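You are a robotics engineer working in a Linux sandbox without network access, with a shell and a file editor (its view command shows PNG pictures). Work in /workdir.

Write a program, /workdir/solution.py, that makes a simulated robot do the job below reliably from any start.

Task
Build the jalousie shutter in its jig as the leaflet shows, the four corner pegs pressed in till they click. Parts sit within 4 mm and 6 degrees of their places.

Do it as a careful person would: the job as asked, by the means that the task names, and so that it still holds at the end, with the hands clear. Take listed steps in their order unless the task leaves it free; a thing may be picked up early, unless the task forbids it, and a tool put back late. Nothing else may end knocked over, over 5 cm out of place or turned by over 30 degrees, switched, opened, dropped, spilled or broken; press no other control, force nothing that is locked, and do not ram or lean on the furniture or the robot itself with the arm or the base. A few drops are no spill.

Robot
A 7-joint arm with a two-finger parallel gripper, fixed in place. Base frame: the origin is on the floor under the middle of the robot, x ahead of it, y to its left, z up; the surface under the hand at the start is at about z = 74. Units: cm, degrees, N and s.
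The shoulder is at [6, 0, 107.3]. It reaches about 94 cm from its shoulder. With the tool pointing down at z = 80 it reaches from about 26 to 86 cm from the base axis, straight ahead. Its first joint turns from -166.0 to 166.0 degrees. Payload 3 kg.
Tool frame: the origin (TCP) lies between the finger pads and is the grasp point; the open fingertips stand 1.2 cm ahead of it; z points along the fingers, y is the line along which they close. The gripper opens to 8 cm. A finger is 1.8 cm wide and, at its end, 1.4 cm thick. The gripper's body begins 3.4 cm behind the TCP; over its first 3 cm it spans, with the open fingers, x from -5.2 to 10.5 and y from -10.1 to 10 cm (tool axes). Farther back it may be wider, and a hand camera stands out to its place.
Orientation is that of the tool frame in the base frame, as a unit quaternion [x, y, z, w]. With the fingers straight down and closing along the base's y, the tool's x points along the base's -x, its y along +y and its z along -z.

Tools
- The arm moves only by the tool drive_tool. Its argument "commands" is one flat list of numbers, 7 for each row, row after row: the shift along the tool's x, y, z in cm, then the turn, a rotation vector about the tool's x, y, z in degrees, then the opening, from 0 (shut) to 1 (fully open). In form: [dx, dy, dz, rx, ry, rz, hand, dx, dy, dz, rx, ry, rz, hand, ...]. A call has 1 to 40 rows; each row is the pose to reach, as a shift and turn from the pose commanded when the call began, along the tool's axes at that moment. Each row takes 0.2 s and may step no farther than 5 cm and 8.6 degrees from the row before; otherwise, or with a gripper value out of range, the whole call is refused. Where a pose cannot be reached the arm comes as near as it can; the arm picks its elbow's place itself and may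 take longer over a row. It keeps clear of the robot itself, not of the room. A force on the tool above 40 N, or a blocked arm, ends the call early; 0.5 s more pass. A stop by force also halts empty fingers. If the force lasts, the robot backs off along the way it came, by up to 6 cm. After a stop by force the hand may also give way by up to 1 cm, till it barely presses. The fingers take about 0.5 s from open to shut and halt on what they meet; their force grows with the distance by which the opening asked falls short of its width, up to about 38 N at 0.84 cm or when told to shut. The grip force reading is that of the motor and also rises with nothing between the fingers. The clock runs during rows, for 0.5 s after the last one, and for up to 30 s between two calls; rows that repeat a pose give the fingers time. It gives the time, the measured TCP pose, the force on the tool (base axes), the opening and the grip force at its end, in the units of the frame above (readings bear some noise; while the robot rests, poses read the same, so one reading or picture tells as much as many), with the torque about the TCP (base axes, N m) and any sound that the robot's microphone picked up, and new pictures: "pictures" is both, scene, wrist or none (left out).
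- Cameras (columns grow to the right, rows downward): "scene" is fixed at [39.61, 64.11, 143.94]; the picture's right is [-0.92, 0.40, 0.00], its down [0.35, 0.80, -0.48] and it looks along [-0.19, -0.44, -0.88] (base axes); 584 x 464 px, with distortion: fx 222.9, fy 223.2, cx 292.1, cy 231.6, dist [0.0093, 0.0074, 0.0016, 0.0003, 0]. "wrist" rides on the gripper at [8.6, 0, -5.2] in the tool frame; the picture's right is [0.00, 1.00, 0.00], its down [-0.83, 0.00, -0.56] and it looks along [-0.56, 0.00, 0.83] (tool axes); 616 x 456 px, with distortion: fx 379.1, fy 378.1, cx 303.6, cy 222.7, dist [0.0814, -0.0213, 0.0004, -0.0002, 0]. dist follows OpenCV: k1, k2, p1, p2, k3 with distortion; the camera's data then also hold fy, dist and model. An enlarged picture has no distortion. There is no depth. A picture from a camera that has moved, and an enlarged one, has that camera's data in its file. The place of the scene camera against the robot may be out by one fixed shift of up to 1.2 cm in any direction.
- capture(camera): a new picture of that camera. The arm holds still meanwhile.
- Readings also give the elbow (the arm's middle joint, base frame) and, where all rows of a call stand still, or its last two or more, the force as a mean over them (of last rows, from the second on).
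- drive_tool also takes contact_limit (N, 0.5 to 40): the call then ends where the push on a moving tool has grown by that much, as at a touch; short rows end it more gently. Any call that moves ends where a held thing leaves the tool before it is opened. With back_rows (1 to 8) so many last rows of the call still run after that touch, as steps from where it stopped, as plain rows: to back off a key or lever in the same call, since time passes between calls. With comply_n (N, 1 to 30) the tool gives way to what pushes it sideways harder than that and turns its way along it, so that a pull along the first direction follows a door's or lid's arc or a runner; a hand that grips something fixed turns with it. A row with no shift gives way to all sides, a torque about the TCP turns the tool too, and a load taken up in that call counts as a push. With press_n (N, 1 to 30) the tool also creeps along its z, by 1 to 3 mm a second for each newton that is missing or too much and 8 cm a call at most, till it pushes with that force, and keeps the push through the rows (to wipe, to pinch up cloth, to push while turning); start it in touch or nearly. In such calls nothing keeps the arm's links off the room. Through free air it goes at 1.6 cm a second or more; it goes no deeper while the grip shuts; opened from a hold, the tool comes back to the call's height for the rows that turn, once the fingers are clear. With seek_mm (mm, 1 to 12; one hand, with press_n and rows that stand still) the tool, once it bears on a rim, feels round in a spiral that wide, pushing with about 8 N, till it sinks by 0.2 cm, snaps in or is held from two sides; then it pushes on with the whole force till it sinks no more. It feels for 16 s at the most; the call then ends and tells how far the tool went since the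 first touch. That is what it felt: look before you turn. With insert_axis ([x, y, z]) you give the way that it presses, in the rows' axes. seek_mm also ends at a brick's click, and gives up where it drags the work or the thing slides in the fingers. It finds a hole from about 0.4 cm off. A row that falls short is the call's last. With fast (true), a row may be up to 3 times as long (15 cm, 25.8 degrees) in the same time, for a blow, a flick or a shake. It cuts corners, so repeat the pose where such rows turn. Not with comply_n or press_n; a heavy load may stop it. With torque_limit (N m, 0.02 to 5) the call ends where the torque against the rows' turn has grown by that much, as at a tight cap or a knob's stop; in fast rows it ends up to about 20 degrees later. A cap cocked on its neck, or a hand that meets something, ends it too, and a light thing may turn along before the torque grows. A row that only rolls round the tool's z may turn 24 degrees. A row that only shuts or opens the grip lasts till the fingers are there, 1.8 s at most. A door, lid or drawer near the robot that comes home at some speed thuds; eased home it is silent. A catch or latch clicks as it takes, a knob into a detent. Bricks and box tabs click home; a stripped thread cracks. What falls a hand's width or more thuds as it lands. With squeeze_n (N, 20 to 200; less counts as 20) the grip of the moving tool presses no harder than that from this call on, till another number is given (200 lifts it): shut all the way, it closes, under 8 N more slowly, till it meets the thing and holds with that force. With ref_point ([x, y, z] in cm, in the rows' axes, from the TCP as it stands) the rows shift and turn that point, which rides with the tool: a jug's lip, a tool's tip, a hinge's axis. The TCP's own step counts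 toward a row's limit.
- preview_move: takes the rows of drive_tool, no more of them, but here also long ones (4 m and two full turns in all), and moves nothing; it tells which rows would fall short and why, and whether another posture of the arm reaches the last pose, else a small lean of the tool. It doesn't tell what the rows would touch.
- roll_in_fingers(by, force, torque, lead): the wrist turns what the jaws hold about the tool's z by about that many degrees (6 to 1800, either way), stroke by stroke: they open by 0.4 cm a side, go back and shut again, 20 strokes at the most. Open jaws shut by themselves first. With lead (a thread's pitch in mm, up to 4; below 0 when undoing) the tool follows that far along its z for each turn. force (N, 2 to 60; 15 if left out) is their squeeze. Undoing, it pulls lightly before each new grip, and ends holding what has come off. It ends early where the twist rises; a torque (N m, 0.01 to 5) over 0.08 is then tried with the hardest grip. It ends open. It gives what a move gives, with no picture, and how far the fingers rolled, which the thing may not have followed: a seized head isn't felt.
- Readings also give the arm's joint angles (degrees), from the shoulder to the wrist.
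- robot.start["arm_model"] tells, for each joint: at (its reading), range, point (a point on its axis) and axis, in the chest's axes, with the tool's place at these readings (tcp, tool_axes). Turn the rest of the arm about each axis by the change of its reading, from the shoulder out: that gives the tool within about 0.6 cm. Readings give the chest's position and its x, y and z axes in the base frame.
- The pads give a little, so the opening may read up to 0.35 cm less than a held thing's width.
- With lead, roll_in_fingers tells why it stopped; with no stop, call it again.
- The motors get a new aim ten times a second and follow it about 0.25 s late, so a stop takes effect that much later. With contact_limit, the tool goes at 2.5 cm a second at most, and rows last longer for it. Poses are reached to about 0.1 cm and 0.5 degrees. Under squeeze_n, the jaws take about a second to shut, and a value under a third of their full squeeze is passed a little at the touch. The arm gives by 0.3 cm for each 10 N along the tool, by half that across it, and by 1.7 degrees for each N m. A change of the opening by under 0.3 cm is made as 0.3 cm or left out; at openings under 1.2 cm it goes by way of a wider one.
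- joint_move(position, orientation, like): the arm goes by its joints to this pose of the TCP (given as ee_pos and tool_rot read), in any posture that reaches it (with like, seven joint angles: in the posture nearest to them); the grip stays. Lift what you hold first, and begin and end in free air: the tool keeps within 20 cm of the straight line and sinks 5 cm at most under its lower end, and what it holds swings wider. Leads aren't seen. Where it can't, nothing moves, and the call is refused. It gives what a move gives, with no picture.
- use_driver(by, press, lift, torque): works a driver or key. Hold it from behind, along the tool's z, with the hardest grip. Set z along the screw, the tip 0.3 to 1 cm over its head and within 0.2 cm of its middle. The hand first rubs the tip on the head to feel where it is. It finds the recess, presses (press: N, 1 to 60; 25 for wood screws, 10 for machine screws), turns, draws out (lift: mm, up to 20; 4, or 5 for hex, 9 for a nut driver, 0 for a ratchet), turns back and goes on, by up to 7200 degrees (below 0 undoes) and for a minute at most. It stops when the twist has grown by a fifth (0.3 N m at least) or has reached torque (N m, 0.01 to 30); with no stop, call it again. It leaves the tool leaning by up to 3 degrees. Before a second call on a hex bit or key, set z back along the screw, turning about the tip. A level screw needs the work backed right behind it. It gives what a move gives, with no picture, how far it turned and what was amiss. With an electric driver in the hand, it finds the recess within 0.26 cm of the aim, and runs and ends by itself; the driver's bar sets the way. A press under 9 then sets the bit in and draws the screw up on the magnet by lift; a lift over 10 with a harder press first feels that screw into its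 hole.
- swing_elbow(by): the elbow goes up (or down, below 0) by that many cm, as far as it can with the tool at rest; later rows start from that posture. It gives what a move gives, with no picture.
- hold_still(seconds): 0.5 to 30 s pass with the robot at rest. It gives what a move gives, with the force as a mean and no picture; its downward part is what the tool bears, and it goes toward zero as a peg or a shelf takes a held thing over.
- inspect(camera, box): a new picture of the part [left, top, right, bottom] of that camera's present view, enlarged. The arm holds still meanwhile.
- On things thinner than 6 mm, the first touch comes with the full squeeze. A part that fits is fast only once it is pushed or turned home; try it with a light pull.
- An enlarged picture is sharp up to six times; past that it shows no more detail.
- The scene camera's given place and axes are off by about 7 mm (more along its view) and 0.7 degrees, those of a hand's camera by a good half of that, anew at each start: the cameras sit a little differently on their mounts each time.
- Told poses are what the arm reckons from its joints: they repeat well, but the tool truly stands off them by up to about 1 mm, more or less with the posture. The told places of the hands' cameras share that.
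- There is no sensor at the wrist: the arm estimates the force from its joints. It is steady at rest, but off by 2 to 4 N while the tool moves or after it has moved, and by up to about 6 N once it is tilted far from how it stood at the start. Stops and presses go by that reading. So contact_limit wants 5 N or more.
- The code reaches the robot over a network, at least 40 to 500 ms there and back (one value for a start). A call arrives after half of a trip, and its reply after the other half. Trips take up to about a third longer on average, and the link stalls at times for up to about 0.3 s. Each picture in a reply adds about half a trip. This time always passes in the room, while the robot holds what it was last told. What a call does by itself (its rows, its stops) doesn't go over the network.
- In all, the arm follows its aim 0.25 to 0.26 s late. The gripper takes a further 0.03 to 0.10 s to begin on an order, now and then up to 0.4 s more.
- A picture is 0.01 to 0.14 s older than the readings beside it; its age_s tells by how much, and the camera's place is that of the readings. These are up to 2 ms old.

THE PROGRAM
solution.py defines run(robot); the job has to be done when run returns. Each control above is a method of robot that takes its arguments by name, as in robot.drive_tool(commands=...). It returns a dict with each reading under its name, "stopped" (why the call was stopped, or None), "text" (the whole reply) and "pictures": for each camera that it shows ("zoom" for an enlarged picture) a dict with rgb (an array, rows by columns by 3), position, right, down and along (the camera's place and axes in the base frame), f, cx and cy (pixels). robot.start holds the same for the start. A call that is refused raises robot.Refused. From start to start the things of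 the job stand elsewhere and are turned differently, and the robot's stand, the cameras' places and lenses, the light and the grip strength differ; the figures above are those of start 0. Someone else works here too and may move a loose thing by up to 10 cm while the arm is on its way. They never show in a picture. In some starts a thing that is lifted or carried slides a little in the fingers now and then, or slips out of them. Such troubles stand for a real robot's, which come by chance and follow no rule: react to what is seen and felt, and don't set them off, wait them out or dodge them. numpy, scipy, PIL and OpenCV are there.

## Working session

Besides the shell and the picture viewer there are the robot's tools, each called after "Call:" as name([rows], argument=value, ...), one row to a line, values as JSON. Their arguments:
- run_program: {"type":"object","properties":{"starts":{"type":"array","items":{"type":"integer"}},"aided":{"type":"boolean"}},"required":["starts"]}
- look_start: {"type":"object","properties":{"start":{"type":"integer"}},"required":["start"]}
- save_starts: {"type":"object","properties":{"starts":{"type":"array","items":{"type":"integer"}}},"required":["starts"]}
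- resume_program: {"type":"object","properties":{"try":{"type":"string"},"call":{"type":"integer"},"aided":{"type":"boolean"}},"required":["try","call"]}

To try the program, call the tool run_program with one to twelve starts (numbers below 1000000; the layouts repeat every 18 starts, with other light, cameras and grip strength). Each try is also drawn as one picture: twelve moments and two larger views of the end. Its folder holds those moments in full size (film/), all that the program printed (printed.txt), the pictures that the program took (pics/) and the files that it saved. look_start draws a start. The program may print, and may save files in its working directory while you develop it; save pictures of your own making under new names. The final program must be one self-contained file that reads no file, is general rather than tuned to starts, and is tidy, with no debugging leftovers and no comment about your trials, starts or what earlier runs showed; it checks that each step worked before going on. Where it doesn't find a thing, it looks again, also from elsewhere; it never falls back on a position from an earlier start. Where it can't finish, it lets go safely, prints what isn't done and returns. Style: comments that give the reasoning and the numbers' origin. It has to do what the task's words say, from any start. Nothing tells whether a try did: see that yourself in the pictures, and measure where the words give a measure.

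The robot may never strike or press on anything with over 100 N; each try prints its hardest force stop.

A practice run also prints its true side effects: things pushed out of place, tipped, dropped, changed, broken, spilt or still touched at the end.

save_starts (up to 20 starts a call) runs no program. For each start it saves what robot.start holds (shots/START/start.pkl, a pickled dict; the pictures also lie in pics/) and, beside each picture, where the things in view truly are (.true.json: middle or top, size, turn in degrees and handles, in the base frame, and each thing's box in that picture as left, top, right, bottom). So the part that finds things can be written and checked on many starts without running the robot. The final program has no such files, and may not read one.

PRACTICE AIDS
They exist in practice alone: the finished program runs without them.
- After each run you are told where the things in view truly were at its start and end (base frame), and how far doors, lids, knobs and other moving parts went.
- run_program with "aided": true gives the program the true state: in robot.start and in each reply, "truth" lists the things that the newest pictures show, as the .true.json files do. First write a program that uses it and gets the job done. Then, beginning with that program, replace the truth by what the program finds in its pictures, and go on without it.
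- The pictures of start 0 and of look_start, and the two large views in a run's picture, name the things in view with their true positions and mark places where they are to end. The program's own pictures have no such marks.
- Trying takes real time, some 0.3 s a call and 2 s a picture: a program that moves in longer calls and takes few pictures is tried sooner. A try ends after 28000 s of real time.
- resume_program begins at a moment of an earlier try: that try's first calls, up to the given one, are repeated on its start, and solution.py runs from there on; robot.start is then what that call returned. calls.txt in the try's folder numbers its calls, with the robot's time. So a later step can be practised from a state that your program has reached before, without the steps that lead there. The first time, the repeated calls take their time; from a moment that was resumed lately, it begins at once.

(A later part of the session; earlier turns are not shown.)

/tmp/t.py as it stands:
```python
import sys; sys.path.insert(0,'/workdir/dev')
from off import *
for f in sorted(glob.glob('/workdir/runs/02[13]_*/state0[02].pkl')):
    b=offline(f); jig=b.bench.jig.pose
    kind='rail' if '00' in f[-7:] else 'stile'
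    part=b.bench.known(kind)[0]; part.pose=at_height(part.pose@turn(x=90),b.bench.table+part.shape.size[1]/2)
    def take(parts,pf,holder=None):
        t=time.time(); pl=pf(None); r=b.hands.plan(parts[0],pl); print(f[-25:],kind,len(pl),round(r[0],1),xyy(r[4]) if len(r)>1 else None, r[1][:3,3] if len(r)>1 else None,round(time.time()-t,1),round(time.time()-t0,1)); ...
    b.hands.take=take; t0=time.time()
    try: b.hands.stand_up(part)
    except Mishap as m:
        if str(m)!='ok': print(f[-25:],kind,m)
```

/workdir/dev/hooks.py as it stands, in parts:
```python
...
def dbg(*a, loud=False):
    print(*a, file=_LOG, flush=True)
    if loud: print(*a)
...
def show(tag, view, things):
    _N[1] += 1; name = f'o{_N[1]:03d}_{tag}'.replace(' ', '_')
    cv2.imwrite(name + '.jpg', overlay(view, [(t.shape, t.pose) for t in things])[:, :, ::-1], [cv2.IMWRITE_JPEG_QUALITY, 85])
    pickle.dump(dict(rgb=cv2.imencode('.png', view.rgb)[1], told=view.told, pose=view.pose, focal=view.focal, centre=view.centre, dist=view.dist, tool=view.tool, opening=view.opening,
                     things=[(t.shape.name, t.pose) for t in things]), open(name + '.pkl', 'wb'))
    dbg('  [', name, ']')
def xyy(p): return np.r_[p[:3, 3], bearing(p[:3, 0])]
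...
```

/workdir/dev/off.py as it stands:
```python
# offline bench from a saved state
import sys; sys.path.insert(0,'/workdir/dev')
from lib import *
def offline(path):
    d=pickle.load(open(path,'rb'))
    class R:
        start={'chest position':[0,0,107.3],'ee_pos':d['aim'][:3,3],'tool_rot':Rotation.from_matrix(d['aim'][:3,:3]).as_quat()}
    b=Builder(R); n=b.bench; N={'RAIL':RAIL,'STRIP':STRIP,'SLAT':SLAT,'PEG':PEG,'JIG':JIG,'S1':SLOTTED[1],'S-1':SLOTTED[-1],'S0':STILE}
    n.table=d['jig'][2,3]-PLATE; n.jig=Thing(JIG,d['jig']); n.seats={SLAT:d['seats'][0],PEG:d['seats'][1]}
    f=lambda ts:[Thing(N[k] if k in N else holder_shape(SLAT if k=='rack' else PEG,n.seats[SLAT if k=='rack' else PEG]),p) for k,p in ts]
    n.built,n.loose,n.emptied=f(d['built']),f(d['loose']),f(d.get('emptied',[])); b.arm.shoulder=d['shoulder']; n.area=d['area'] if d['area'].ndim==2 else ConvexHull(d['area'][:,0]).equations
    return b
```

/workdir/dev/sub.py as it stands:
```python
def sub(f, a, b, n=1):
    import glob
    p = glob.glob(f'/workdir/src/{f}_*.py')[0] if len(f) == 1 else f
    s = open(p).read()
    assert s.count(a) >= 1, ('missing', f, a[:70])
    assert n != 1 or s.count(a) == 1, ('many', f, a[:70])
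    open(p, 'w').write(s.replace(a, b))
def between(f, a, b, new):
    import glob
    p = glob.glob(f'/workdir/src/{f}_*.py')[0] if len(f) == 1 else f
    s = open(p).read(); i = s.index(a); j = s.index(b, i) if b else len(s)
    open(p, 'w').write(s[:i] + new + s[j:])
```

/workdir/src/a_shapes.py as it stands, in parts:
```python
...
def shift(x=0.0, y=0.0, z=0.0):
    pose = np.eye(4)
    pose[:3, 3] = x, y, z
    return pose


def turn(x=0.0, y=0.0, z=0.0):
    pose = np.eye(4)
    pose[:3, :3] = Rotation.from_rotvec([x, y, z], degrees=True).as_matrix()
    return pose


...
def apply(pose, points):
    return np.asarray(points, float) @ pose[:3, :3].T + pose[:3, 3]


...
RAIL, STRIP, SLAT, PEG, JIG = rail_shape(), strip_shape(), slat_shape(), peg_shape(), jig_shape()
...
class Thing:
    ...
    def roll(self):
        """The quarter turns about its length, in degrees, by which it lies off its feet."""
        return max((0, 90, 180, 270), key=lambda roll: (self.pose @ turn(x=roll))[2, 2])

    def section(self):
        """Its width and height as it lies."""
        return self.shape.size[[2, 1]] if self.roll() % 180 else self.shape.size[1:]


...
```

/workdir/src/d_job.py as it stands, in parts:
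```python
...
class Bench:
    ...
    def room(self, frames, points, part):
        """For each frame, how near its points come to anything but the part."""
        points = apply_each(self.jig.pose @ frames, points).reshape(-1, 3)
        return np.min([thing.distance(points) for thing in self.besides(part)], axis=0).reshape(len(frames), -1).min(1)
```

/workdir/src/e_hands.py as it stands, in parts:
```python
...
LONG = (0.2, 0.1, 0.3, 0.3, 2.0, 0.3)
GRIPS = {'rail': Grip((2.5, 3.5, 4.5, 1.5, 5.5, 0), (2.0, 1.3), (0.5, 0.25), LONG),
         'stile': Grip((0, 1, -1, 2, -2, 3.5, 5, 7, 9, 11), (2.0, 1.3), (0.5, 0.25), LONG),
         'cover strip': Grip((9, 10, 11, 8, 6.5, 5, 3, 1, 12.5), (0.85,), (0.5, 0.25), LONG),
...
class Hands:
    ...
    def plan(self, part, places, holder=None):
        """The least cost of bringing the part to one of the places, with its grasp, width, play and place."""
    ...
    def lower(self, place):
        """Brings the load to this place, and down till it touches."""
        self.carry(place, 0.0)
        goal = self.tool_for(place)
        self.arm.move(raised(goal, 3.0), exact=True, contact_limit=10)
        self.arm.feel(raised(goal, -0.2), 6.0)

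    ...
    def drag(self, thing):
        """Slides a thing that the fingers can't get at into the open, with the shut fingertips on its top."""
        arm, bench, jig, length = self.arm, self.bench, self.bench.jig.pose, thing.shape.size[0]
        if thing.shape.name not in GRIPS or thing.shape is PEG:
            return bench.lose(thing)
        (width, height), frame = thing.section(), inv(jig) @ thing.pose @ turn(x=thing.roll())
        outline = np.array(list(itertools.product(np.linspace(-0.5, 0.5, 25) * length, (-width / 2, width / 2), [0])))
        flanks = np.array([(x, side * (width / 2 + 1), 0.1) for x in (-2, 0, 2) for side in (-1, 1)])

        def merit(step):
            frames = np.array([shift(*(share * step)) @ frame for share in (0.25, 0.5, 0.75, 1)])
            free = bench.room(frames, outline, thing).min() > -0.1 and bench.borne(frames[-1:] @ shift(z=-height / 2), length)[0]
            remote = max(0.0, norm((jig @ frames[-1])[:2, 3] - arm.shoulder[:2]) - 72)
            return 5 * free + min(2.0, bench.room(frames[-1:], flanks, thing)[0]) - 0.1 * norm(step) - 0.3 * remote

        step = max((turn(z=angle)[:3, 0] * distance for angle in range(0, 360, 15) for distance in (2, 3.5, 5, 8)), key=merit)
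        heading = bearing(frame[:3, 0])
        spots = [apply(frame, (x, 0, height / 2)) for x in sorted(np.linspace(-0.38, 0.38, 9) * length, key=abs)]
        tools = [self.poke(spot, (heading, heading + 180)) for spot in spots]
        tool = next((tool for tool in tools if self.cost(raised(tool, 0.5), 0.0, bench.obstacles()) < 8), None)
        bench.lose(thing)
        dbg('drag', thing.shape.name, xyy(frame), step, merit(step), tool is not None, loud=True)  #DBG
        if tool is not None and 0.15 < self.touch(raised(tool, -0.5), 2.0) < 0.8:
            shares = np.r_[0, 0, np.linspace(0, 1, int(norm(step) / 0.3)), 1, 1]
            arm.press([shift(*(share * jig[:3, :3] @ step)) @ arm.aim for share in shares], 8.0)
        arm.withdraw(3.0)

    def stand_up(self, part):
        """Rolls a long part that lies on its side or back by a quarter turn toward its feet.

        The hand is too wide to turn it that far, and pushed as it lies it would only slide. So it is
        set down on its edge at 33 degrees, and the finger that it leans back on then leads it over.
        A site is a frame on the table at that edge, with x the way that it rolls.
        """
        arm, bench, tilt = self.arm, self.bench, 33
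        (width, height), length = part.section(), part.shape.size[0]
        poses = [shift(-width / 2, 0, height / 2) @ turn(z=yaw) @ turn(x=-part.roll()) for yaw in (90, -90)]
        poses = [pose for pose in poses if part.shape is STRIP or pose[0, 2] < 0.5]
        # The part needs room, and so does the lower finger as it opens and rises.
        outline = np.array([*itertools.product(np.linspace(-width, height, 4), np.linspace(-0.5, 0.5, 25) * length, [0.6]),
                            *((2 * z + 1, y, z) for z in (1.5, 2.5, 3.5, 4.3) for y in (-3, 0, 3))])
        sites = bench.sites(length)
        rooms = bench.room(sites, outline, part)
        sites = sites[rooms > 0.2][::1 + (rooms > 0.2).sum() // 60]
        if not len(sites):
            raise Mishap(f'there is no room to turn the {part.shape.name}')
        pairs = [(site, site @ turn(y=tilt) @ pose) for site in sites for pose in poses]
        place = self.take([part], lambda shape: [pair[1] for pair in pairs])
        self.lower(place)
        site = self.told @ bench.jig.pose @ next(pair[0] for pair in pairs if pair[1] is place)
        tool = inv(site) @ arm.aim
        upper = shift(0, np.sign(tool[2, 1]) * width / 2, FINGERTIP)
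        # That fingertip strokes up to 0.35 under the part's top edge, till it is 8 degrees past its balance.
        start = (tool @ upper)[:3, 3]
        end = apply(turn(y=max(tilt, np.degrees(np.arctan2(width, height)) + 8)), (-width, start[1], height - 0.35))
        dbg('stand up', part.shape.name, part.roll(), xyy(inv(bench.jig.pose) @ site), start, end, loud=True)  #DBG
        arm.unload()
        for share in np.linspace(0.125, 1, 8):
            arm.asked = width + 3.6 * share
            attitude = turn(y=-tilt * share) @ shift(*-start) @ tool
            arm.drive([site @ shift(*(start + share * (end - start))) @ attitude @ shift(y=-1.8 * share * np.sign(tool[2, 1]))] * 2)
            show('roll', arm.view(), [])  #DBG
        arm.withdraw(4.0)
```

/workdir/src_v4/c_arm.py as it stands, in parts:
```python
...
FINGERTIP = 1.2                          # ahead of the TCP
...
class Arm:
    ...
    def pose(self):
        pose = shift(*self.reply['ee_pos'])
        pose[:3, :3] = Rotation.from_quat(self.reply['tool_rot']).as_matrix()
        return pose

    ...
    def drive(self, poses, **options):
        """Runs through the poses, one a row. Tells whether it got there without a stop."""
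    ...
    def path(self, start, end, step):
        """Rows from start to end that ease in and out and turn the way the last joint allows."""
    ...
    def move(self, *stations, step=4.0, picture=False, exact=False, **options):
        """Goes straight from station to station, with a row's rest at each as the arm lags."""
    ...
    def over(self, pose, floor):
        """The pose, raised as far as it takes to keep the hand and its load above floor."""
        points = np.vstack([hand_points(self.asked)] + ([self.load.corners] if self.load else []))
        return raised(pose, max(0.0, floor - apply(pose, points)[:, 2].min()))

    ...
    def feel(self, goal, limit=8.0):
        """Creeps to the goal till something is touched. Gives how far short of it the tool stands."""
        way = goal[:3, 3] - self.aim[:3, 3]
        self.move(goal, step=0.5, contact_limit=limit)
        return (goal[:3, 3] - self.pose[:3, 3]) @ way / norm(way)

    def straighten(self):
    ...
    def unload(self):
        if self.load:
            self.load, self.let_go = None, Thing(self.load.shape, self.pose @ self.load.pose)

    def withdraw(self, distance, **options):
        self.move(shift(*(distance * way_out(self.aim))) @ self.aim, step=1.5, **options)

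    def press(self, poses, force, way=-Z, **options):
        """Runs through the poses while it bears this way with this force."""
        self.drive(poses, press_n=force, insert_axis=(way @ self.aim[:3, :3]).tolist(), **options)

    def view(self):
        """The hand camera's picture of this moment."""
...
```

View /workdir/v/a.png

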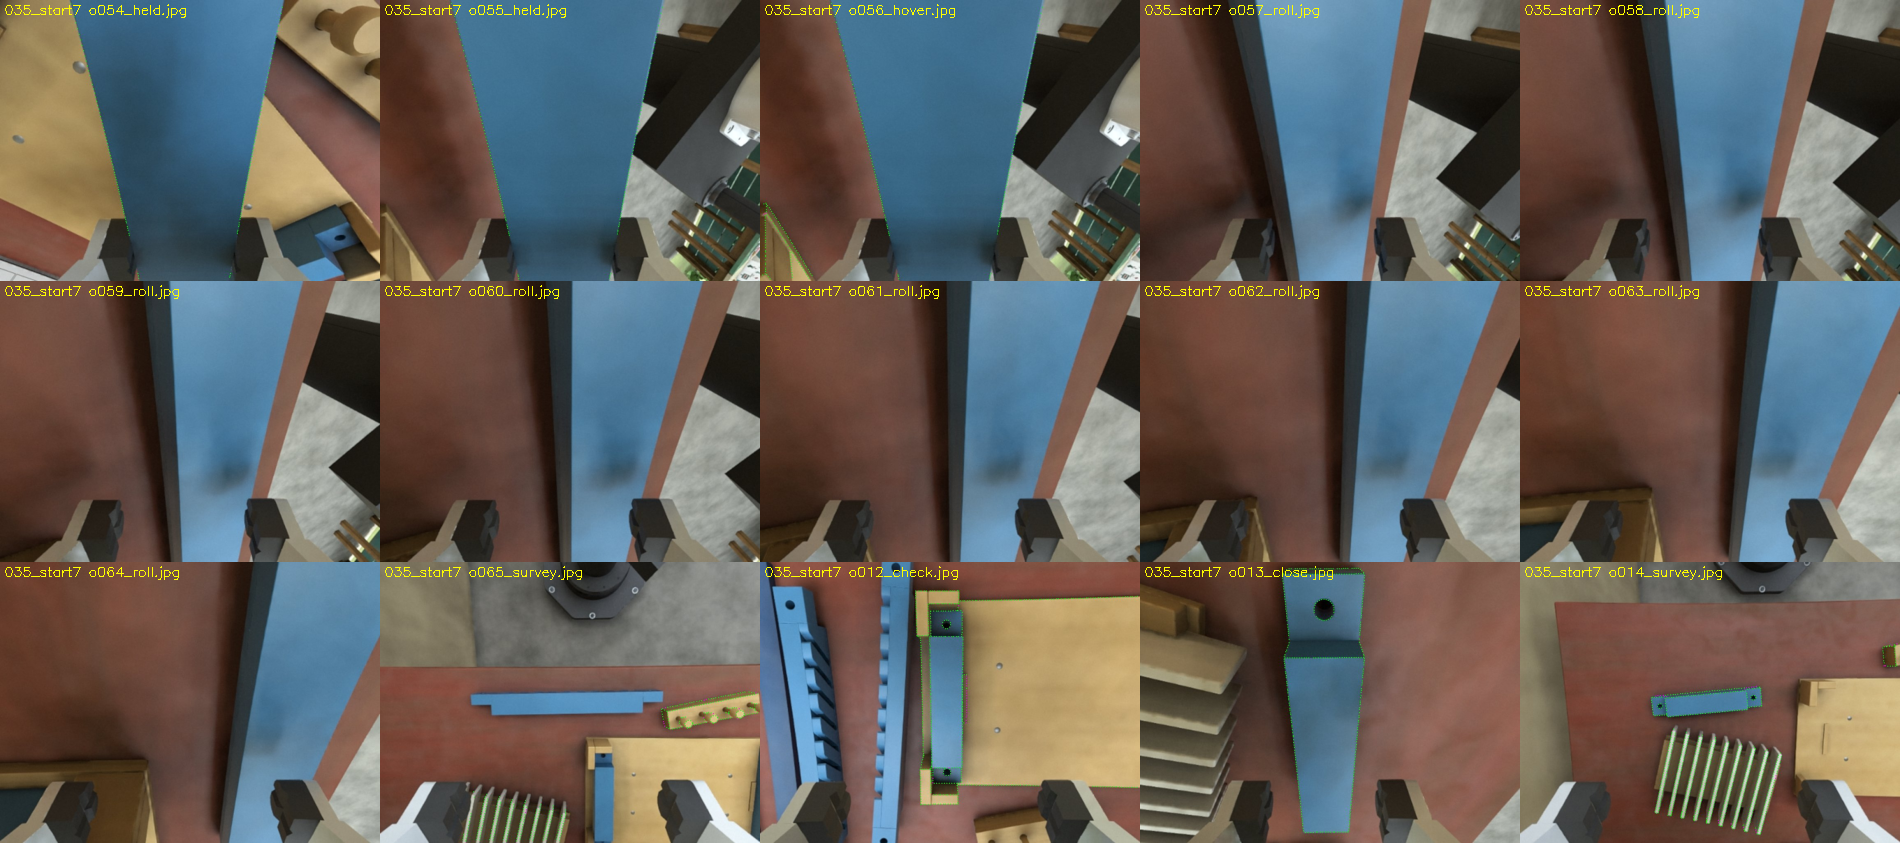

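```bash
cd /workdir && cat > /tmp/e.py <<'E'
import sys; sys.path.insert(0,'/workdir/dev')
from sub import *
between('e','    def stand_up(self, part):',None,'''    def stand_up(self, part):
        """Rolls a long part that lies on its side or back by a quarter turn toward its feet.

        The hand is too wide to turn it that far, and pushed as it lies it would only slide. So it is
        set on its edge, as steeply as the hand can, and the finger that it leans back on leads it over.
        A site is a frame under that edge, with x the way that it rolls.
        """
        arm, bench = self.arm, self.bench
        (width, height), length = part.section(), part.shape.size[0]
        poses = [shift(-width / 2, 0, height / 2) @ turn(z=yaw) @ turn(x=-part.roll()) for yaw in (90, -90)]
        poses = [pose for pose in poses if part.shape is STRIP or pose[0, 2] < 0.5]
        # The part needs room, and so does the lower finger as it opens and rises.
        outline = np.array([*itertools.product(np.linspace(-width, height, 4), np.linspace(-0.5, 0.5, 25) * length, [0.6]),
                            *((2 * z + 1, y, z) for z in (1.5, 2.5, 3.5, 4.3) for y in (-3, 0, 3))])
        sites = bench.sites(length)
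        sites = sites[bench.room(sites, outline, part) > 0.2]
        balance = np.degrees(np.arctan2(width, height))
        for tilt in (balance - 8, balance - 11, balance - 14, balance - 16):
            pairs = [(site, site @ turn(y=tilt) @ pose) for site in sites[::1 + len(sites) // 60] for pose in poses]
            if self.plan(part, [pair[1] for pair in pairs])[0] < 20:
                break
        place = self.take([part], lambda shape: [pair[1] for pair in pairs])
        self.lower(place)
        site = self.told @ bench.jig.pose @ next(pair[0] for pair in pairs if pair[1] is place)
        tool = inv(site) @ arm.aim
        upper = np.sign(tool[2, 1]) * Y
        # That fingertip strokes up to 0.4 under the part's top edge, till it is 8 degrees past its balance.
        start = apply(tool, upper * width / 2 + FINGERTIP * Z)
        end = apply(turn(y=balance + 8), (-width, start[1], height - 0.4))
        dbg('stand up', part.shape.name, part.roll(), round(tilt), xyy(inv(bench.jig.pose) @ site), start, end, loud=True)  #DBG
        arm.unload()
        for share in np.r_[0.06, np.linspace(0.16, 1, 7)]:
            arm.asked = width + 3.6 * share
            attitude = turn(y=-tilt * share) @ shift(*-start) @ tool @ shift(*(-1.8 * share * upper))
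            arm.drive([site @ shift(*(start + share * (end - start))) @ attitude] * 2)
            show('roll', arm.view(), [])  #DBG
        arm.withdraw(4.0)

''')
sub('e',"(2.5, 3.5, 4.5, 1.5, 5.5, 0), (2.0, 1.3)","(2.5, 3.5, 4.5, 1.5, 5.5, 0), (2.0, 1.3, 0.9)")
sub('e',"5, 7, 9, 11), (2.0, 1.3)","5, 7, 9, 11), (2.0, 1.3, 0.9)")
sub('e','''            shares = np.r_[0, 0, np.linspace(0, 1, int(norm(step) / 0.3)), 1, 1]
            arm.press([shift(*(share * jig[:3, :3] @ step)) @ arm.aim for share in shares], 8.0)''','''            shares = np.r_[np.zeros(10), np.linspace(0, 1, int(norm(step) / 0.3)), 1, 1]
            arm.press([shift(*(share * jig[:3, :3] @ step)) @ arm.aim for share in shares], 15.0)''')
sub('c','''        self.move(goal, step=0.5, contact_limit=limit)
        return (goal[:3, 3] - self.pose[:3, 3]) @ way / norm(way)
''','''        short = np.inf
        # The force reading wanders by 2 to 4 while the arm moves, so a touch counts once it comes again.
        for _ in range(3):
            arrived = self.move(goal, step=0.5, contact_limit=limit)
            before, short = short, (goal[:3, 3] - self.pose[:3, 3]) @ way / norm(way)
            if arrived or not 0.15 < short < before - 0.15:
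                break
        return short
''')
E
python3 /tmp/e.py; python3 /tmp/t.py | head -12; grep "=== step" runs/035_start7/log.txt | head -12; cat > dev/d3.py <<'E'
STOP=4
SPARE_TRIES=4
E
```

```text
Still running in the background as job /tmp/bash_jobs.1000/25fa0dac850f (pid 5950).
```

```bash
cd /workdir; J=/tmp/bash_jobs.1000/25fa0dac850f; cat $J/stdout $J/stderr; cat $J/rc; ps aux | grep "t.py" | head -3
```

```text
ns/021_start1/state00.pkl rail 57 6.5 [ -3.69   2.18   2.52 120.  ] [-2.5  1.6 -0. ] 3.1 11.8
ns/021_start1/state02.pkl stile 34 15.2 [  6.39  -5.77   2.32 120.  ] [-11.    1.3  -0. ] 17.8 69.7
ns/021_start3/state00.pkl rail 60 6.4 [  4.25   0.25   2.52 135.  ] [-2.5  1.6 -0. ] 3.2 11.6
ns/021_start3/state02.pkl stile 42 15.3 [  4.39  -3.77   2.32 120.  ] [-11.    1.3  -0. ] 10.0 37.9
ns/021_start4/state00.pkl rail 60 6.6 [ -8.25  -6.25   2.52 -45.  ] [ 2.5  1.6 -0. ] 3.4 12.1
ns/021_start4/state02.pkl stile 15 12.4 [ 28.   -15.43   1.29 180.  ] [ 0.   1.7 -0. ] 5.7 51.7
ns/021_start5/state00.pkl rail 60 6.4 [ -3.75   2.25   2.52 135.  ] [-2.5  1.6 -0. ] 3.2 12.0
ns/021_start5/state02.pkl stile 47 19.3 [-3.57 -6.12  2.32 75.  ] [-11.     1.36  -0.  ] 12.1 46.8
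s/023_start10/state00.pkl rail 58 6.3 [  8.31   0.18   2.52 120.  ] [-2.5  1.6 -0. ] 3.2 11.7
s/023_start10/state02.pkl stile 40 15.0 [   5.88   -3.57    2.32 -165.  ] [ 0.   1.7 -0. ] 14.4 53.9
s/023_start11/state00.pkl rail 59 6.5 [  0.25  -1.75   2.52 135.  ] [-2.5  1.6 -0. ] 2.8 11.2
s/023_start11/state02.pkl stile 50 19.2 [  2.23  -5.77   2.34 135.  ] [-9.   1.7 -0. ] 20.6 44.4
=== step 0 rail 27.8 state 0
=== step 0 rail 57.7 state 1
=== step 1 rail 94.4 state 2
=== step 1 rail 112.7 state 3
=== step 2 stile 146.8 state 4
=== step 2 stile 195.8 state 5
=== step 2 stile 248.1 state 6
=== step 2 stile 307.2 state 7
=== step 2 stile 365.9 state 8
=== step 2 stile 427.6 state 9
=== step 2 stile 491.0 state 10
0
agent     6092  0.0  0.0   4320  2668 ?        S    21:42   0:00 grep t.py
```

```bash
cd /workdir && cat /tmp/bash_jobs.1000/25fa0dac850f/stdout | tail -40; wc -l src/*.py; cat dev/d3.py
```

```text
ns/021_start1/state00.pkl rail 57 6.5 [ -3.69   2.18   2.52 120.  ] [-2.5  1.6 -0. ] 3.1 11.8
ns/021_start1/state02.pkl stile 34 15.2 [  6.39  -5.77   2.32 120.  ] [-11.    1.3  -0. ] 17.8 69.7
ns/021_start3/state00.pkl rail 60 6.4 [  4.25   0.25   2.52 135.  ] [-2.5  1.6 -0. ] 3.2 11.6
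ns/021_start3/state02.pkl stile 42 15.3 [  4.39  -3.77   2.32 120.  ] [-11.    1.3  -0. ] 10.0 37.9
ns/021_start4/state00.pkl rail 60 6.6 [ -8.25  -6.25   2.52 -45.  ] [ 2.5  1.6 -0. ] 3.4 12.1
ns/021_start4/state02.pkl stile 15 12.4 [ 28.   -15.43   1.29 180.  ] [ 0.   1.7 -0. ] 5.7 51.7
ns/021_start5/state00.pkl rail 60 6.4 [ -3.75   2.25   2.52 135.  ] [-2.5  1.6 -0. ] 3.2 12.0
ns/021_start5/state02.pkl stile 47 19.3 [-3.57 -6.12  2.32 75.  ] [-11.     1.36  -0.  ] 12.1 46.8
s/023_start10/state00.pkl rail 58 6.3 [  8.31   0.18   2.52 120.  ] [-2.5  1.6 -0. ] 3.2 11.7
s/023_start10/state02.pkl stile 40 15.0 [   5.88   -3.57    2.32 -165.  ] [ 0.   1.7 -0. ] 14.4 53.9
s/023_start11/state00.pkl rail 59 6.5 [  0.25  -1.75   2.52 135.  ] [-2.5  1.6 -0. ] 2.8 11.2
s/023_start11/state02.pkl stile 50 19.2 [  2.23  -5.77   2.34 135.  ] [-9.   1.7 -0. ] 20.6 44.4
=== step 0 rail 27.8 state 0
=== step 0 rail 57.7 state 1
=== step 1 rail 94.4 state 2
=== step 1 rail 112.7 state 3
=== step 2 stile 146.8 state 4
=== step 2 stile 195.8 state 5
=== step 2 stile 248.1 state 6
=== step 2 stile 307.2 state 7
=== step 2 stile 365.9 state 8
=== step 2 stile 427.6 state 9
=== step 2 stile 491.0 state 10
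  284 src/a_shapes.py
  431 src/b_vision.py
  189 src/c_arm.py
  219 src/d_job.py
  344 src/e_hands.py
  339 src/f_build.py
 1806 total
STOP=4
SPARE_TRIES=4
```

```bash
cd /workdir && cat src/e_hands.py
```

```text
# ---------------------------------------------------------------------------------------------
# Taking, carrying and setting down
# ---------------------------------------------------------------------------------------------

class Grip:
    """How a kind of part is taken; in each list the best value comes first.

    offsets: from its middle toward the camera, which bring its far end into the picture.
    bites: how far the fingertips reach down from its top. plays: between each pad and the part.
    spread: how far it may sit off the planned place in the fingers, along its own axes.
    proof: how much better the picture has to fit before it is believed to have turned in them.
    """

    def __init__(self, offsets, bites, plays, spread, proof=0.08):
        self.offsets, self.bites, self.plays, self.spread, self.proof = offsets, bites, plays, spread, proof


LONG = (0.2, 0.1, 0.3, 0.3, 2.0, 0.3)
GRIPS = {'rail': Grip((2.5, 3.5, 4.5, 1.5, 5.5, 0), (2.0, 1.3, 0.9), (0.5, 0.25), LONG),
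         'stile': Grip((0, 1, -1, 2, -2, 3.5, 5, 7, 9, 11), (2.0, 1.3, 0.9), (0.5, 0.25), LONG),
         'cover strip': Grip((9, 10, 11, 8, 6.5, 5, 3, 1, 12.5), (0.85,), (0.5, 0.25), LONG),
         'slat': Grip((2, 3, 4, 5, 1, 0, 6), (1.85, 1.2), (0.2,), (0.05, 0.1, 0.15, 0.3, 1.0, 0.3)),
         # By its shank, with the head just over the pads. Their groove keeps it in line.
         'peg': Grip((0,), (3.3,), (0.8, 0.55), (0.05, 0.1, 0.15, 0.3, 0.3, 0.01), 0.25)}
ROOM = 0.3               # clearance that the hand should keep
CLOSE_FIT = (0.15, 0.1, 0.05, 0.02, 0.0, 0.0)


def fingertips_at(pose, heading=0.0, lean=0.0):
    """The tool over the pose's origin, with the lowest corner of its fingertips level with it."""
    height = FINGERTIP * np.cos(np.radians(lean)) + 0.9 * np.sin(np.radians(abs(lean)))
    return pose @ shift(z=height) @ facing_down(heading, lean)


def grasps(part):
    """The ways to take the part as it lies: cost, the tool's pose in its frame, width and play."""
    grip, roll, (width, height) = GRIPS[part.shape.name], part.roll(), part.section()
    if part.shape is PEG and part.pose[2, 2] < 0.7:
        # A lying peg is taken with the fingers leaning toward its tip as far as the camera allows.
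        frame = turn(z=bearing(part.pose[2, :3])) @ turn(y=90) @ turn(z=180)
        for lean, along in itertools.product((-28, -24, -20), (0.1, -0.4)):
            yield lean + 28 - along, fingertips_at(frame @ shift(along, 0, -0.45), 0, lean), SHANK_WIDTH, 0.6
        return
    width, plays = (SHANK_WIDTH if part.shape is PEG else width), ((0.5, 0.25) if roll % 180 else grip.plays)
    # A peg is round, so it can be taken from any side, but the pads' groove wants it upright.
    yaws, leans = (range(0, 360, 15), [0]) if part.shape is PEG else ((0, 180), range(-24, 25, 4))
    for yaw, lean, (a, along), (b, bite), (c, play) in itertools.product(
            yaws, leans, *map(enumerate, (grip.offsets, grip.bites, plays))):
        spot = turn(x=roll) @ turn(z=yaw) @ shift(-along, 0, height / 2 - min(bite, height - 0.12))
        yield a + 5 * b + 2 * c + max(lean / 4, -lean / 2), fingertips_at(spot, 0, lean), width, play


class Hands:
    def __init__(self, arm, bench):
        self.arm, self.bench = arm, bench
        self.origin = None       # the pose from which the load was taken
        self.settled = None      # where it should sit in the fingers, but for small errors
        self.blocked = []        # poses of the tool where the fingers didn't get round a part
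        self.told = np.eye(4)    # from true poses to those that the arm has to be told hereabouts

    def tool_for(self, place):
        """The pose to tell the arm that brings the load to this place in the jig's frame."""
        return self.told @ self.bench.jig.pose @ place @ inv(self.arm.load.pose)

    def cost(self, tool, opening, others):
        """Grows where the hand is cramped or its last joint nears a limit; endless where it can't go."""
        room = clearance(tool, opening, others) if self.arm.reaches(tool) else -1.0
        tries = sum(norm(tool[:3, 3] - pose[:3, 3]) < 1.5 and abs(tool[:3, 1] @ pose[:3, 1]) > 0.93 for pose in self.blocked)
        if room < -0.1 or tries > 1:
            return np.inf
        return 40 * max(0.0, ROOM - room) + abs(self.arm.twist(tool) + 30) / 60 + 10 * tries

    def plan(self, part, places, holder=None):
        """The least cost of bringing the part to one of the places, with its grasp, width, play and place."""
        others = self.bench.obstacles(holder or part)
        if holder:
            # The next slat doesn't count: it stands loosely, and leans away from the finger.
            others.append(Thing(holder_shape(part.shape, self.bench.left_in(holder, part) * (part.shape is PEG)), holder.pose))
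        best = (np.inf,)
        for cost, grasp, width, play in sorted(grasps(part), key=lambda way: way[0]):
            if cost < best[0]:
                cost += self.cost(part.pose @ grasp, width + 2 * play, others)
            for place in places:
                if cost < best[0]:
                    total = cost + self.cost(self.bench.jig.pose @ place @ grasp, width + 2 * play, others)
                    best = (total, grasp, width, play, place) if total < best[0] else best
        return best

    def take(self, parts, places_for, holder=None):
        """Lifts the handiest of the parts, which may stand in a holder. Gives the place to bring it to."""
        arm, bench, name = self.arm, self.bench, parts[0].shape.name
        part, (cost, *way) = min(((part, self.plan(part, places_for(part.shape), holder)) for part in parts),
                                 key=lambda pair: pair[1][0] + 0.3 * norm(pair[0].pose[:3, 3] - bench.jig.pose[:3, 3]))
        source = holder or part
        if not way:
            self.drag(source)
            raise Mishap(f'the fingers could not get at the {name}')
        grasp, width, play, place = way
        dbg('plan', name, round(cost, 1), 'grasp', grasp[:3, 3], 'lean', tilt_and_heading(grasp), way[1:3], loud=cost > 7)  #DBG
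        if holder:
            seat, left = inv(holder.pose) @ part.pose, bench.left_in(holder, part)
            rest = [Thing(holder_shape(part.shape, left), holder.pose)]

        def backed_off(distance):
            return shift(*(distance * way_out(part.pose @ grasp))) @ part.pose @ grasp

        arm.asked = width + 2 * play
        distance = max(2.5, norm(arm.over(backed_off(0), bench.top + 0.6) - backed_off(0)))
        arm.travel(backed_off(distance), bench.top + 2.3, exact=True, picture=True)
        view = arm.view()
        there = bench.track(source, view, bench.besides(source), LIKELY)
        if there and holder:
            part.pose, rest[0].pose = holder.pose @ seat, holder.pose
            there = bench.track(part, view, bench.besides(holder) + rest, LIKELY)
        show('close', view, [source])  #DBG
        if not there:
            bench.lose(source)
            raise Mishap(f'the {name} is no longer where it was')
        arm.move(backed_off(distance - 0.6), exact=True)
        if arm.feel(backed_off(0), 6.0) > 0.25 or not -0.4 < arm.set_opening(0.0) - width < 0.3:
            self.blocked.append(backed_off(0))
            arm.set_opening(width + 2 * play)
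            arm.withdraw(distance)
            bench.lose(source)
            raise Mishap(f'the fingers did not get round the {name}')
        bench.loose.remove(source)
        if holder:
            bench.seats[part.shape] = left
            (bench.loose if left else bench.emptied).extend(rest)
        self.lift(part, grasp)
        return place

    def lift(self, part, grasp):
        """Lifts the part that has been gripped so; if need be, it is put back as it is given here."""
        arm = self.arm
        arm.load = Thing(part.shape, inv(grasp))
        self.origin, self.settled, self.told = part.pose, arm.load.pose, np.eye(4)
        arm.withdraw(max(3.0, norm(arm.over(arm.aim, self.floor()) - arm.aim)), picture=True)
        self.in_hand(arm.view())

    def floor(self):
        """The load is carried above this height. Held off its middle, its far end may sink."""
        return self.bench.top + 1.5 + 0.2 * abs(inv(self.arm.load.pose)[0, 3])

    def in_hand(self, view):
        """Measures how the load sits in the fingers, and tells how well the picture bears that out."""
        load, others = self.arm.load, self.bench.fixed
        shape, grip = load.shape, GRIPS[load.shape.name]
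        last, settled = view.tool @ load.pose, view.tool @ self.settled
        spread = np.array(grip.spread)[[0, 2, 1, 3, 5, 4] if abs(load.pose[1, 2]) > 0.7 else slice(6)]      # held on its side
        pose = refine([view], shape, last, spread, others, CLOSE_FIT, settled)
        score = sharpness(view, shape, pose, others)
        dbg('tight', offset(settled, pose), round(score, 2))  #DBG
        # Between flat pads a part can only sink or be pushed up, and turn about them.
        pads, up = view.tool.copy(), way_out(view.tool)
        pads[:3, 0], pads[:3, 2] = np.cross(pads[:3, 1], up), up
        for along, swing, proof in ((0, 0, 0.06), (0.1, 20, grip.proof)):
            if score + proof < 1:
                slides = (span(along, 0.1), [0], np.arange(-1.8, 0.65, 0.1), [0], span(swing, 0.5), [0])
                slid = best_nearby(view, shape, last, slides, 0.05, others, pads)
                slid = refine([view], shape, slid, spread, others, CLOSE_FIT)
                dbg('slid', offset(pads, slid @ inv(settled) @ pads), round(score, 2), round(sharpness(view, shape, slid, others), 2), loud=sharpness(view, shape, slid, others) > score + proof)  #DBG
                if sharpness(view, shape, slid, others) > score + proof:
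                    pose, score, self.settled = slid, sharpness(view, shape, slid, others), inv(view.tool) @ slid
        show('held', view, [Thing(shape, pose)])  #DBG
        if score < 0.55: dbg('in hand', shape.name, round(score, 2), _N[1], loud=True)  #DBG
        load.pose = inv(view.tool) @ pose
        return score

    def measure(self, doubt, least=0.0):
        """Measures the load and the work in one picture. Gives the view, and the load's place in the jig.

        doubt: how much of the arm's own error may have changed since the last time.
        """
        arm, bench = self.arm, self.bench
        view = arm.view()
        view.pose, view.tool = inv(self.told) @ view.pose, inv(self.told) @ view.tool
        score = self.in_hand(view)
        before = view.pose  #DBG
        self.told = self.told @ register(view, bench.fixed, [Thing(arm.load.shape, view.tool @ arm.load.pose)], doubt=doubt)
        dbg('register', offset(before, view.pose))  #DBG
        show('hover', view, bench.fixed + [Thing(arm.load.shape, view.tool @ arm.load.pose)])  #DBG
        if score < least:
            raise Mishap(f'the {arm.load.shape.name} does not sit in the fingers as it should')
        return view, inv(bench.jig.pose) @ view.tool @ arm.load.pose

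    def carry(self, place, least=0.4):
        """Brings the load over this place of the jig's frame."""
        arm, jig = self.arm, self.bench.jig.pose
        self.told = np.eye(4)
        goal = arm.over(self.tool_for(place), self.floor())
        # A long part is turned in front of the jig's middle, so that it swings clear of the leaflet.
        vias = [shift(*(-(place[1, 3] + 6) * jig[:3, 1])) @ goal] * int(arm.load.shape.size[0] > 30 and place[1, 3] > -5)
        arm.travel(goal, self.floor(), *vias, step=3.0, picture=True, exact=True)
        self.measure(1.0, least)

    def line_up(self, place):
        """Brings the load to this place, from just above, till a picture shows it there. Gives that view."""
        for _ in range(3):
            self.arm.move(self.tool_for(place), step=1.5, exact=True, picture=True)
            view, seen = self.measure(0.5, 0.4)
            corners = self.arm.load.shape.corners
            dbg('line up', offset(place, seen))  #DBG
            if abs(apply(seen, corners) - apply(place, corners)).max() < 0.3:
                break
        return view

    def release(self, opening):
        self.arm.set_opening(opening)
        self.arm.withdraw(3.0)

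    def lower(self, place):
        """Brings the load to this place, and down till it touches."""
        self.carry(place, 0.0)
        goal = self.tool_for(place)
        self.arm.move(raised(goal, 3.0), exact=True, contact_limit=10)
        self.arm.feel(raised(goal, -0.2), 6.0)

    def set_down(self, place):
        self.lower(place)
        self.release(self.arm.reply['opening'] + 1.0)

    def put_back(self):
        self.set_down(inv(self.bench.jig.pose) @ self.origin)

    def poke(self, point, headings, leans=range(0, 25, 4)):
        """The best pose with shut fingertips on this point; it and the headings are in the jig's frame."""
        jig, others = self.bench.jig.pose, self.bench.obstacles()
        poses = [(abs(lean), fingertips_at(jig @ shift(*point), heading, lean)) for heading in headings for lean in leans]
        return min(poses, key=lambda way: way[0] + self.cost(raised(way[1], 0.5), 0.0, others))[1]

    # -- Parts that lie awkwardly ----------------------------------------------------------

    def touch(self, tool, above):
        """Comes down on this pose with shut fingers from so far above. Gives how far short it touched."""
        self.arm.asked = 0.0
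        self.arm.travel(raised(tool, above), self.bench.top + 2.3, exact=True)
        return self.arm.feel(tool, 6.0)

    def scoop(self, slat, places):
        """Takes a slat that has fallen flat by its faces. Gives the one of the places to bring it to.

        It is lifted by its edges and laid like a seesaw on the posts at one end of the jig. With the
        hand leaning outward, one fingertip tips it onto the rail, and the other finger raises it.
        A site is a frame between the inner top edges of these posts, with x outward.
        """
        arm, jig, others = self.arm, self.bench.jig.pose, self.bench.obstacles(slat)
        grasp, lean, stages = fingertips_at(shift(-0.8)), 28, []
        for angle in (45, 45, 50, 56, 63, 72, 90):
            # At this angle to the pads, the slat has its raised edge on one, 1.9 up, and its face at the other's tip.
            sin, cos = np.sin(np.radians(angle)), np.cos(np.radians(angle))
            grasped = (1.9 + 0.65 * cos) / sin
            opening = grasped * cos + 0.65 * sin if stages else 4.4
            tip = shift(-1.27, 0, FRAME - POST) @ turn(y=lean - angle) @ shift(3.8 - grasped, 0, 0.65) @ turn(y=angle)
            stages.append((opening, tip @ shift(opening / 2)))

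        def cost(site, yaw, place):
            return self.cost(jig @ site @ stages[0][1] @ turn(z=yaw) @ grasp, 4.4, others) + self.cost(jig @ place @ grasp, 1.0, others)

        sites = [turn(z=yaw) @ shift(17.1, 0, POST) for yaw in (180, 0)]
        site, yaw, place = min(itertools.product(sites, (90, -90), places), key=lambda way: cost(*way))
        dbg('scoop', round(cost(site, yaw, place), 1), xyy(site), yaw, loud=True)  #DBG
        if cost(site, yaw, place) > 15:
            raise Mishap('there is no room to scoop up the slat')
        seesaw = site @ shift(0.6, 0, 0.3)
        self.set_down(self.take([slat], lambda shape: [seesaw @ turn(z=way) @ turn(x=-slat.roll()) for way in (90, -90)]))
        tools = [self.told @ jig @ site @ stage @ turn(z=yaw) @ grasp for _, stage in stages]
        arm.asked = stages[0][0]
        arm.travel(raised(tools[0], 3.0), self.bench.top + 0.5, exact=True)
        if arm.feel(tools[0], 6.0) < 0.3:
            for tool, (arm.asked, _) in zip(tools, stages):
                arm.drive([tool] * 2)
                show('scoop', arm.view(), [])  #DBG
            if 0.3 < arm.set_opening(0.0) < 0.9:
                self.lift(Thing(SLAT, jig @ raised(seesaw, 1.6) @ turn(z=yaw)), raised(grasp, -0.4))
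                return place
        self.release(stages[0][0])
        raise Mishap('the fingers did not get round the slat')

    def drag(self, thing):
        """Slides a thing that the fingers can't get at into the open, with the shut fingertips on its top."""
        arm, bench, jig, length = self.arm, self.bench, self.bench.jig.pose, thing.shape.size[0]
        if thing.shape.name not in GRIPS or thing.shape is PEG:
            return bench.lose(thing)
        (width, height), frame = thing.section(), inv(jig) @ thing.pose @ turn(x=thing.roll())
        outline = np.array(list(itertools.product(np.linspace(-0.5, 0.5, 25) * length, (-width / 2, width / 2), [0])))
        flanks = np.array([(x, side * (width / 2 + 1), 0.1) for x in (-2, 0, 2) for side in (-1, 1)])

        def merit(step):
            frames = np.array([shift(*(share * step)) @ frame for share in (0.25, 0.5, 0.75, 1)])
            free = bench.room(frames, outline, thing).min() > -0.1 and bench.borne(frames[-1:] @ shift(z=-height / 2), length)[0]
            remote = max(0.0, norm((jig @ frames[-1])[:2, 3] - arm.shoulder[:2]) - 72)
            return 5 * free + min(2.0, bench.room(frames[-1:], flanks, thing)[0]) - 0.1 * norm(step) - 0.3 * remote

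        step = max((turn(z=angle)[:3, 0] * distance for angle in range(0, 360, 15) for distance in (2, 3.5, 5, 8)), key=merit)
        heading = bearing(frame[:3, 0])
        spots = [apply(frame, (x, 0, height / 2)) for x in sorted(np.linspace(-0.38, 0.38, 9) * length, key=abs)]
        tools = [self.poke(spot, (heading, heading + 180)) for spot in spots]
        tool = next((tool for tool in tools if self.cost(raised(tool, 0.5), 0.0, bench.obstacles()) < 8), None)
        bench.lose(thing)
        dbg('drag', thing.shape.name, xyy(frame), step, merit(step), tool is not None, loud=True)  #DBG
        if tool is not None and 0.15 < self.touch(raised(tool, -0.5), 2.0) < 0.8:
            shares = np.r_[np.zeros(10), np.linspace(0, 1, int(norm(step) / 0.3)), 1, 1]
            arm.press([shift(*(share * jig[:3, :3] @ step)) @ arm.aim for share in shares], 15.0)
        arm.withdraw(3.0)

    def stand_up(self, part):
        """Rolls a long part that lies on its side or back by a quarter turn toward its feet.

        The hand is too wide to turn it that far, and pushed as it lies it would only slide. So it is
        set on its edge, as steeply as the hand can, and the finger that it leans back on leads it over.
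        A site is a frame under that edge, with x the way that it rolls.
        """
        arm, bench = self.arm, self.bench
        (width, height), length = part.section(), part.shape.size[0]
        poses = [shift(-width / 2, 0, height / 2) @ turn(z=yaw) @ turn(x=-part.roll()) for yaw in (90, -90)]
        poses = [pose for pose in poses if part.shape is STRIP or pose[0, 2] < 0.5]
        # The part needs room, and so does the lower finger as it opens and rises.
        outline = np.array([*itertools.product(np.linspace(-width, height, 4), np.linspace(-0.5, 0.5, 25) * length, [0.6]),
                            *((2 * z + 1, y, z) for z in (1.5, 2.5, 3.5, 4.3) for y in (-3, 0, 3))])
        sites = bench.sites(length)
        sites = sites[bench.room(sites, outline, part) > 0.2]
        balance = np.degrees(np.arctan2(width, height))
        for tilt in (balance - 8, balance - 11, balance - 14, balance - 16):
            pairs = [(site, site @ turn(y=tilt) @ pose) for site in sites[::1 + len(sites) // 60] for pose in poses]
            if self.plan(part, [pair[1] for pair in pairs])[0] < 20:
                break
        place = self.take([part], lambda shape: [pair[1] for pair in pairs])
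        self.lower(place)
        site = self.told @ bench.jig.pose @ next(pair[0] for pair in pairs if pair[1] is place)
        tool = inv(site) @ arm.aim
        upper = np.sign(tool[2, 1]) * Y
        # That fingertip strokes up to 0.4 under the part's top edge, till it is 8 degrees past its balance.
        start = apply(tool, upper * width / 2 + FINGERTIP * Z)
        end = apply(turn(y=balance + 8), (-width, start[1], height - 0.4))
        dbg('stand up', part.shape.name, part.roll(), round(tilt), xyy(inv(bench.jig.pose) @ site), start, end, loud=True)  #DBG
        arm.unload()
        for share in np.r_[0.06, np.linspace(0.16, 1, 7)]:
            arm.asked = width + 3.6 * share
            attitude = turn(y=-tilt * share) @ shift(*-start) @ tool @ shift(*(-1.8 * share * upper))
            arm.drive([site @ shift(*(start + share * (end - start))) @ attitude] * 2)
            show('roll', arm.view(), [])  #DBG
        arm.withdraw(4.0)
```

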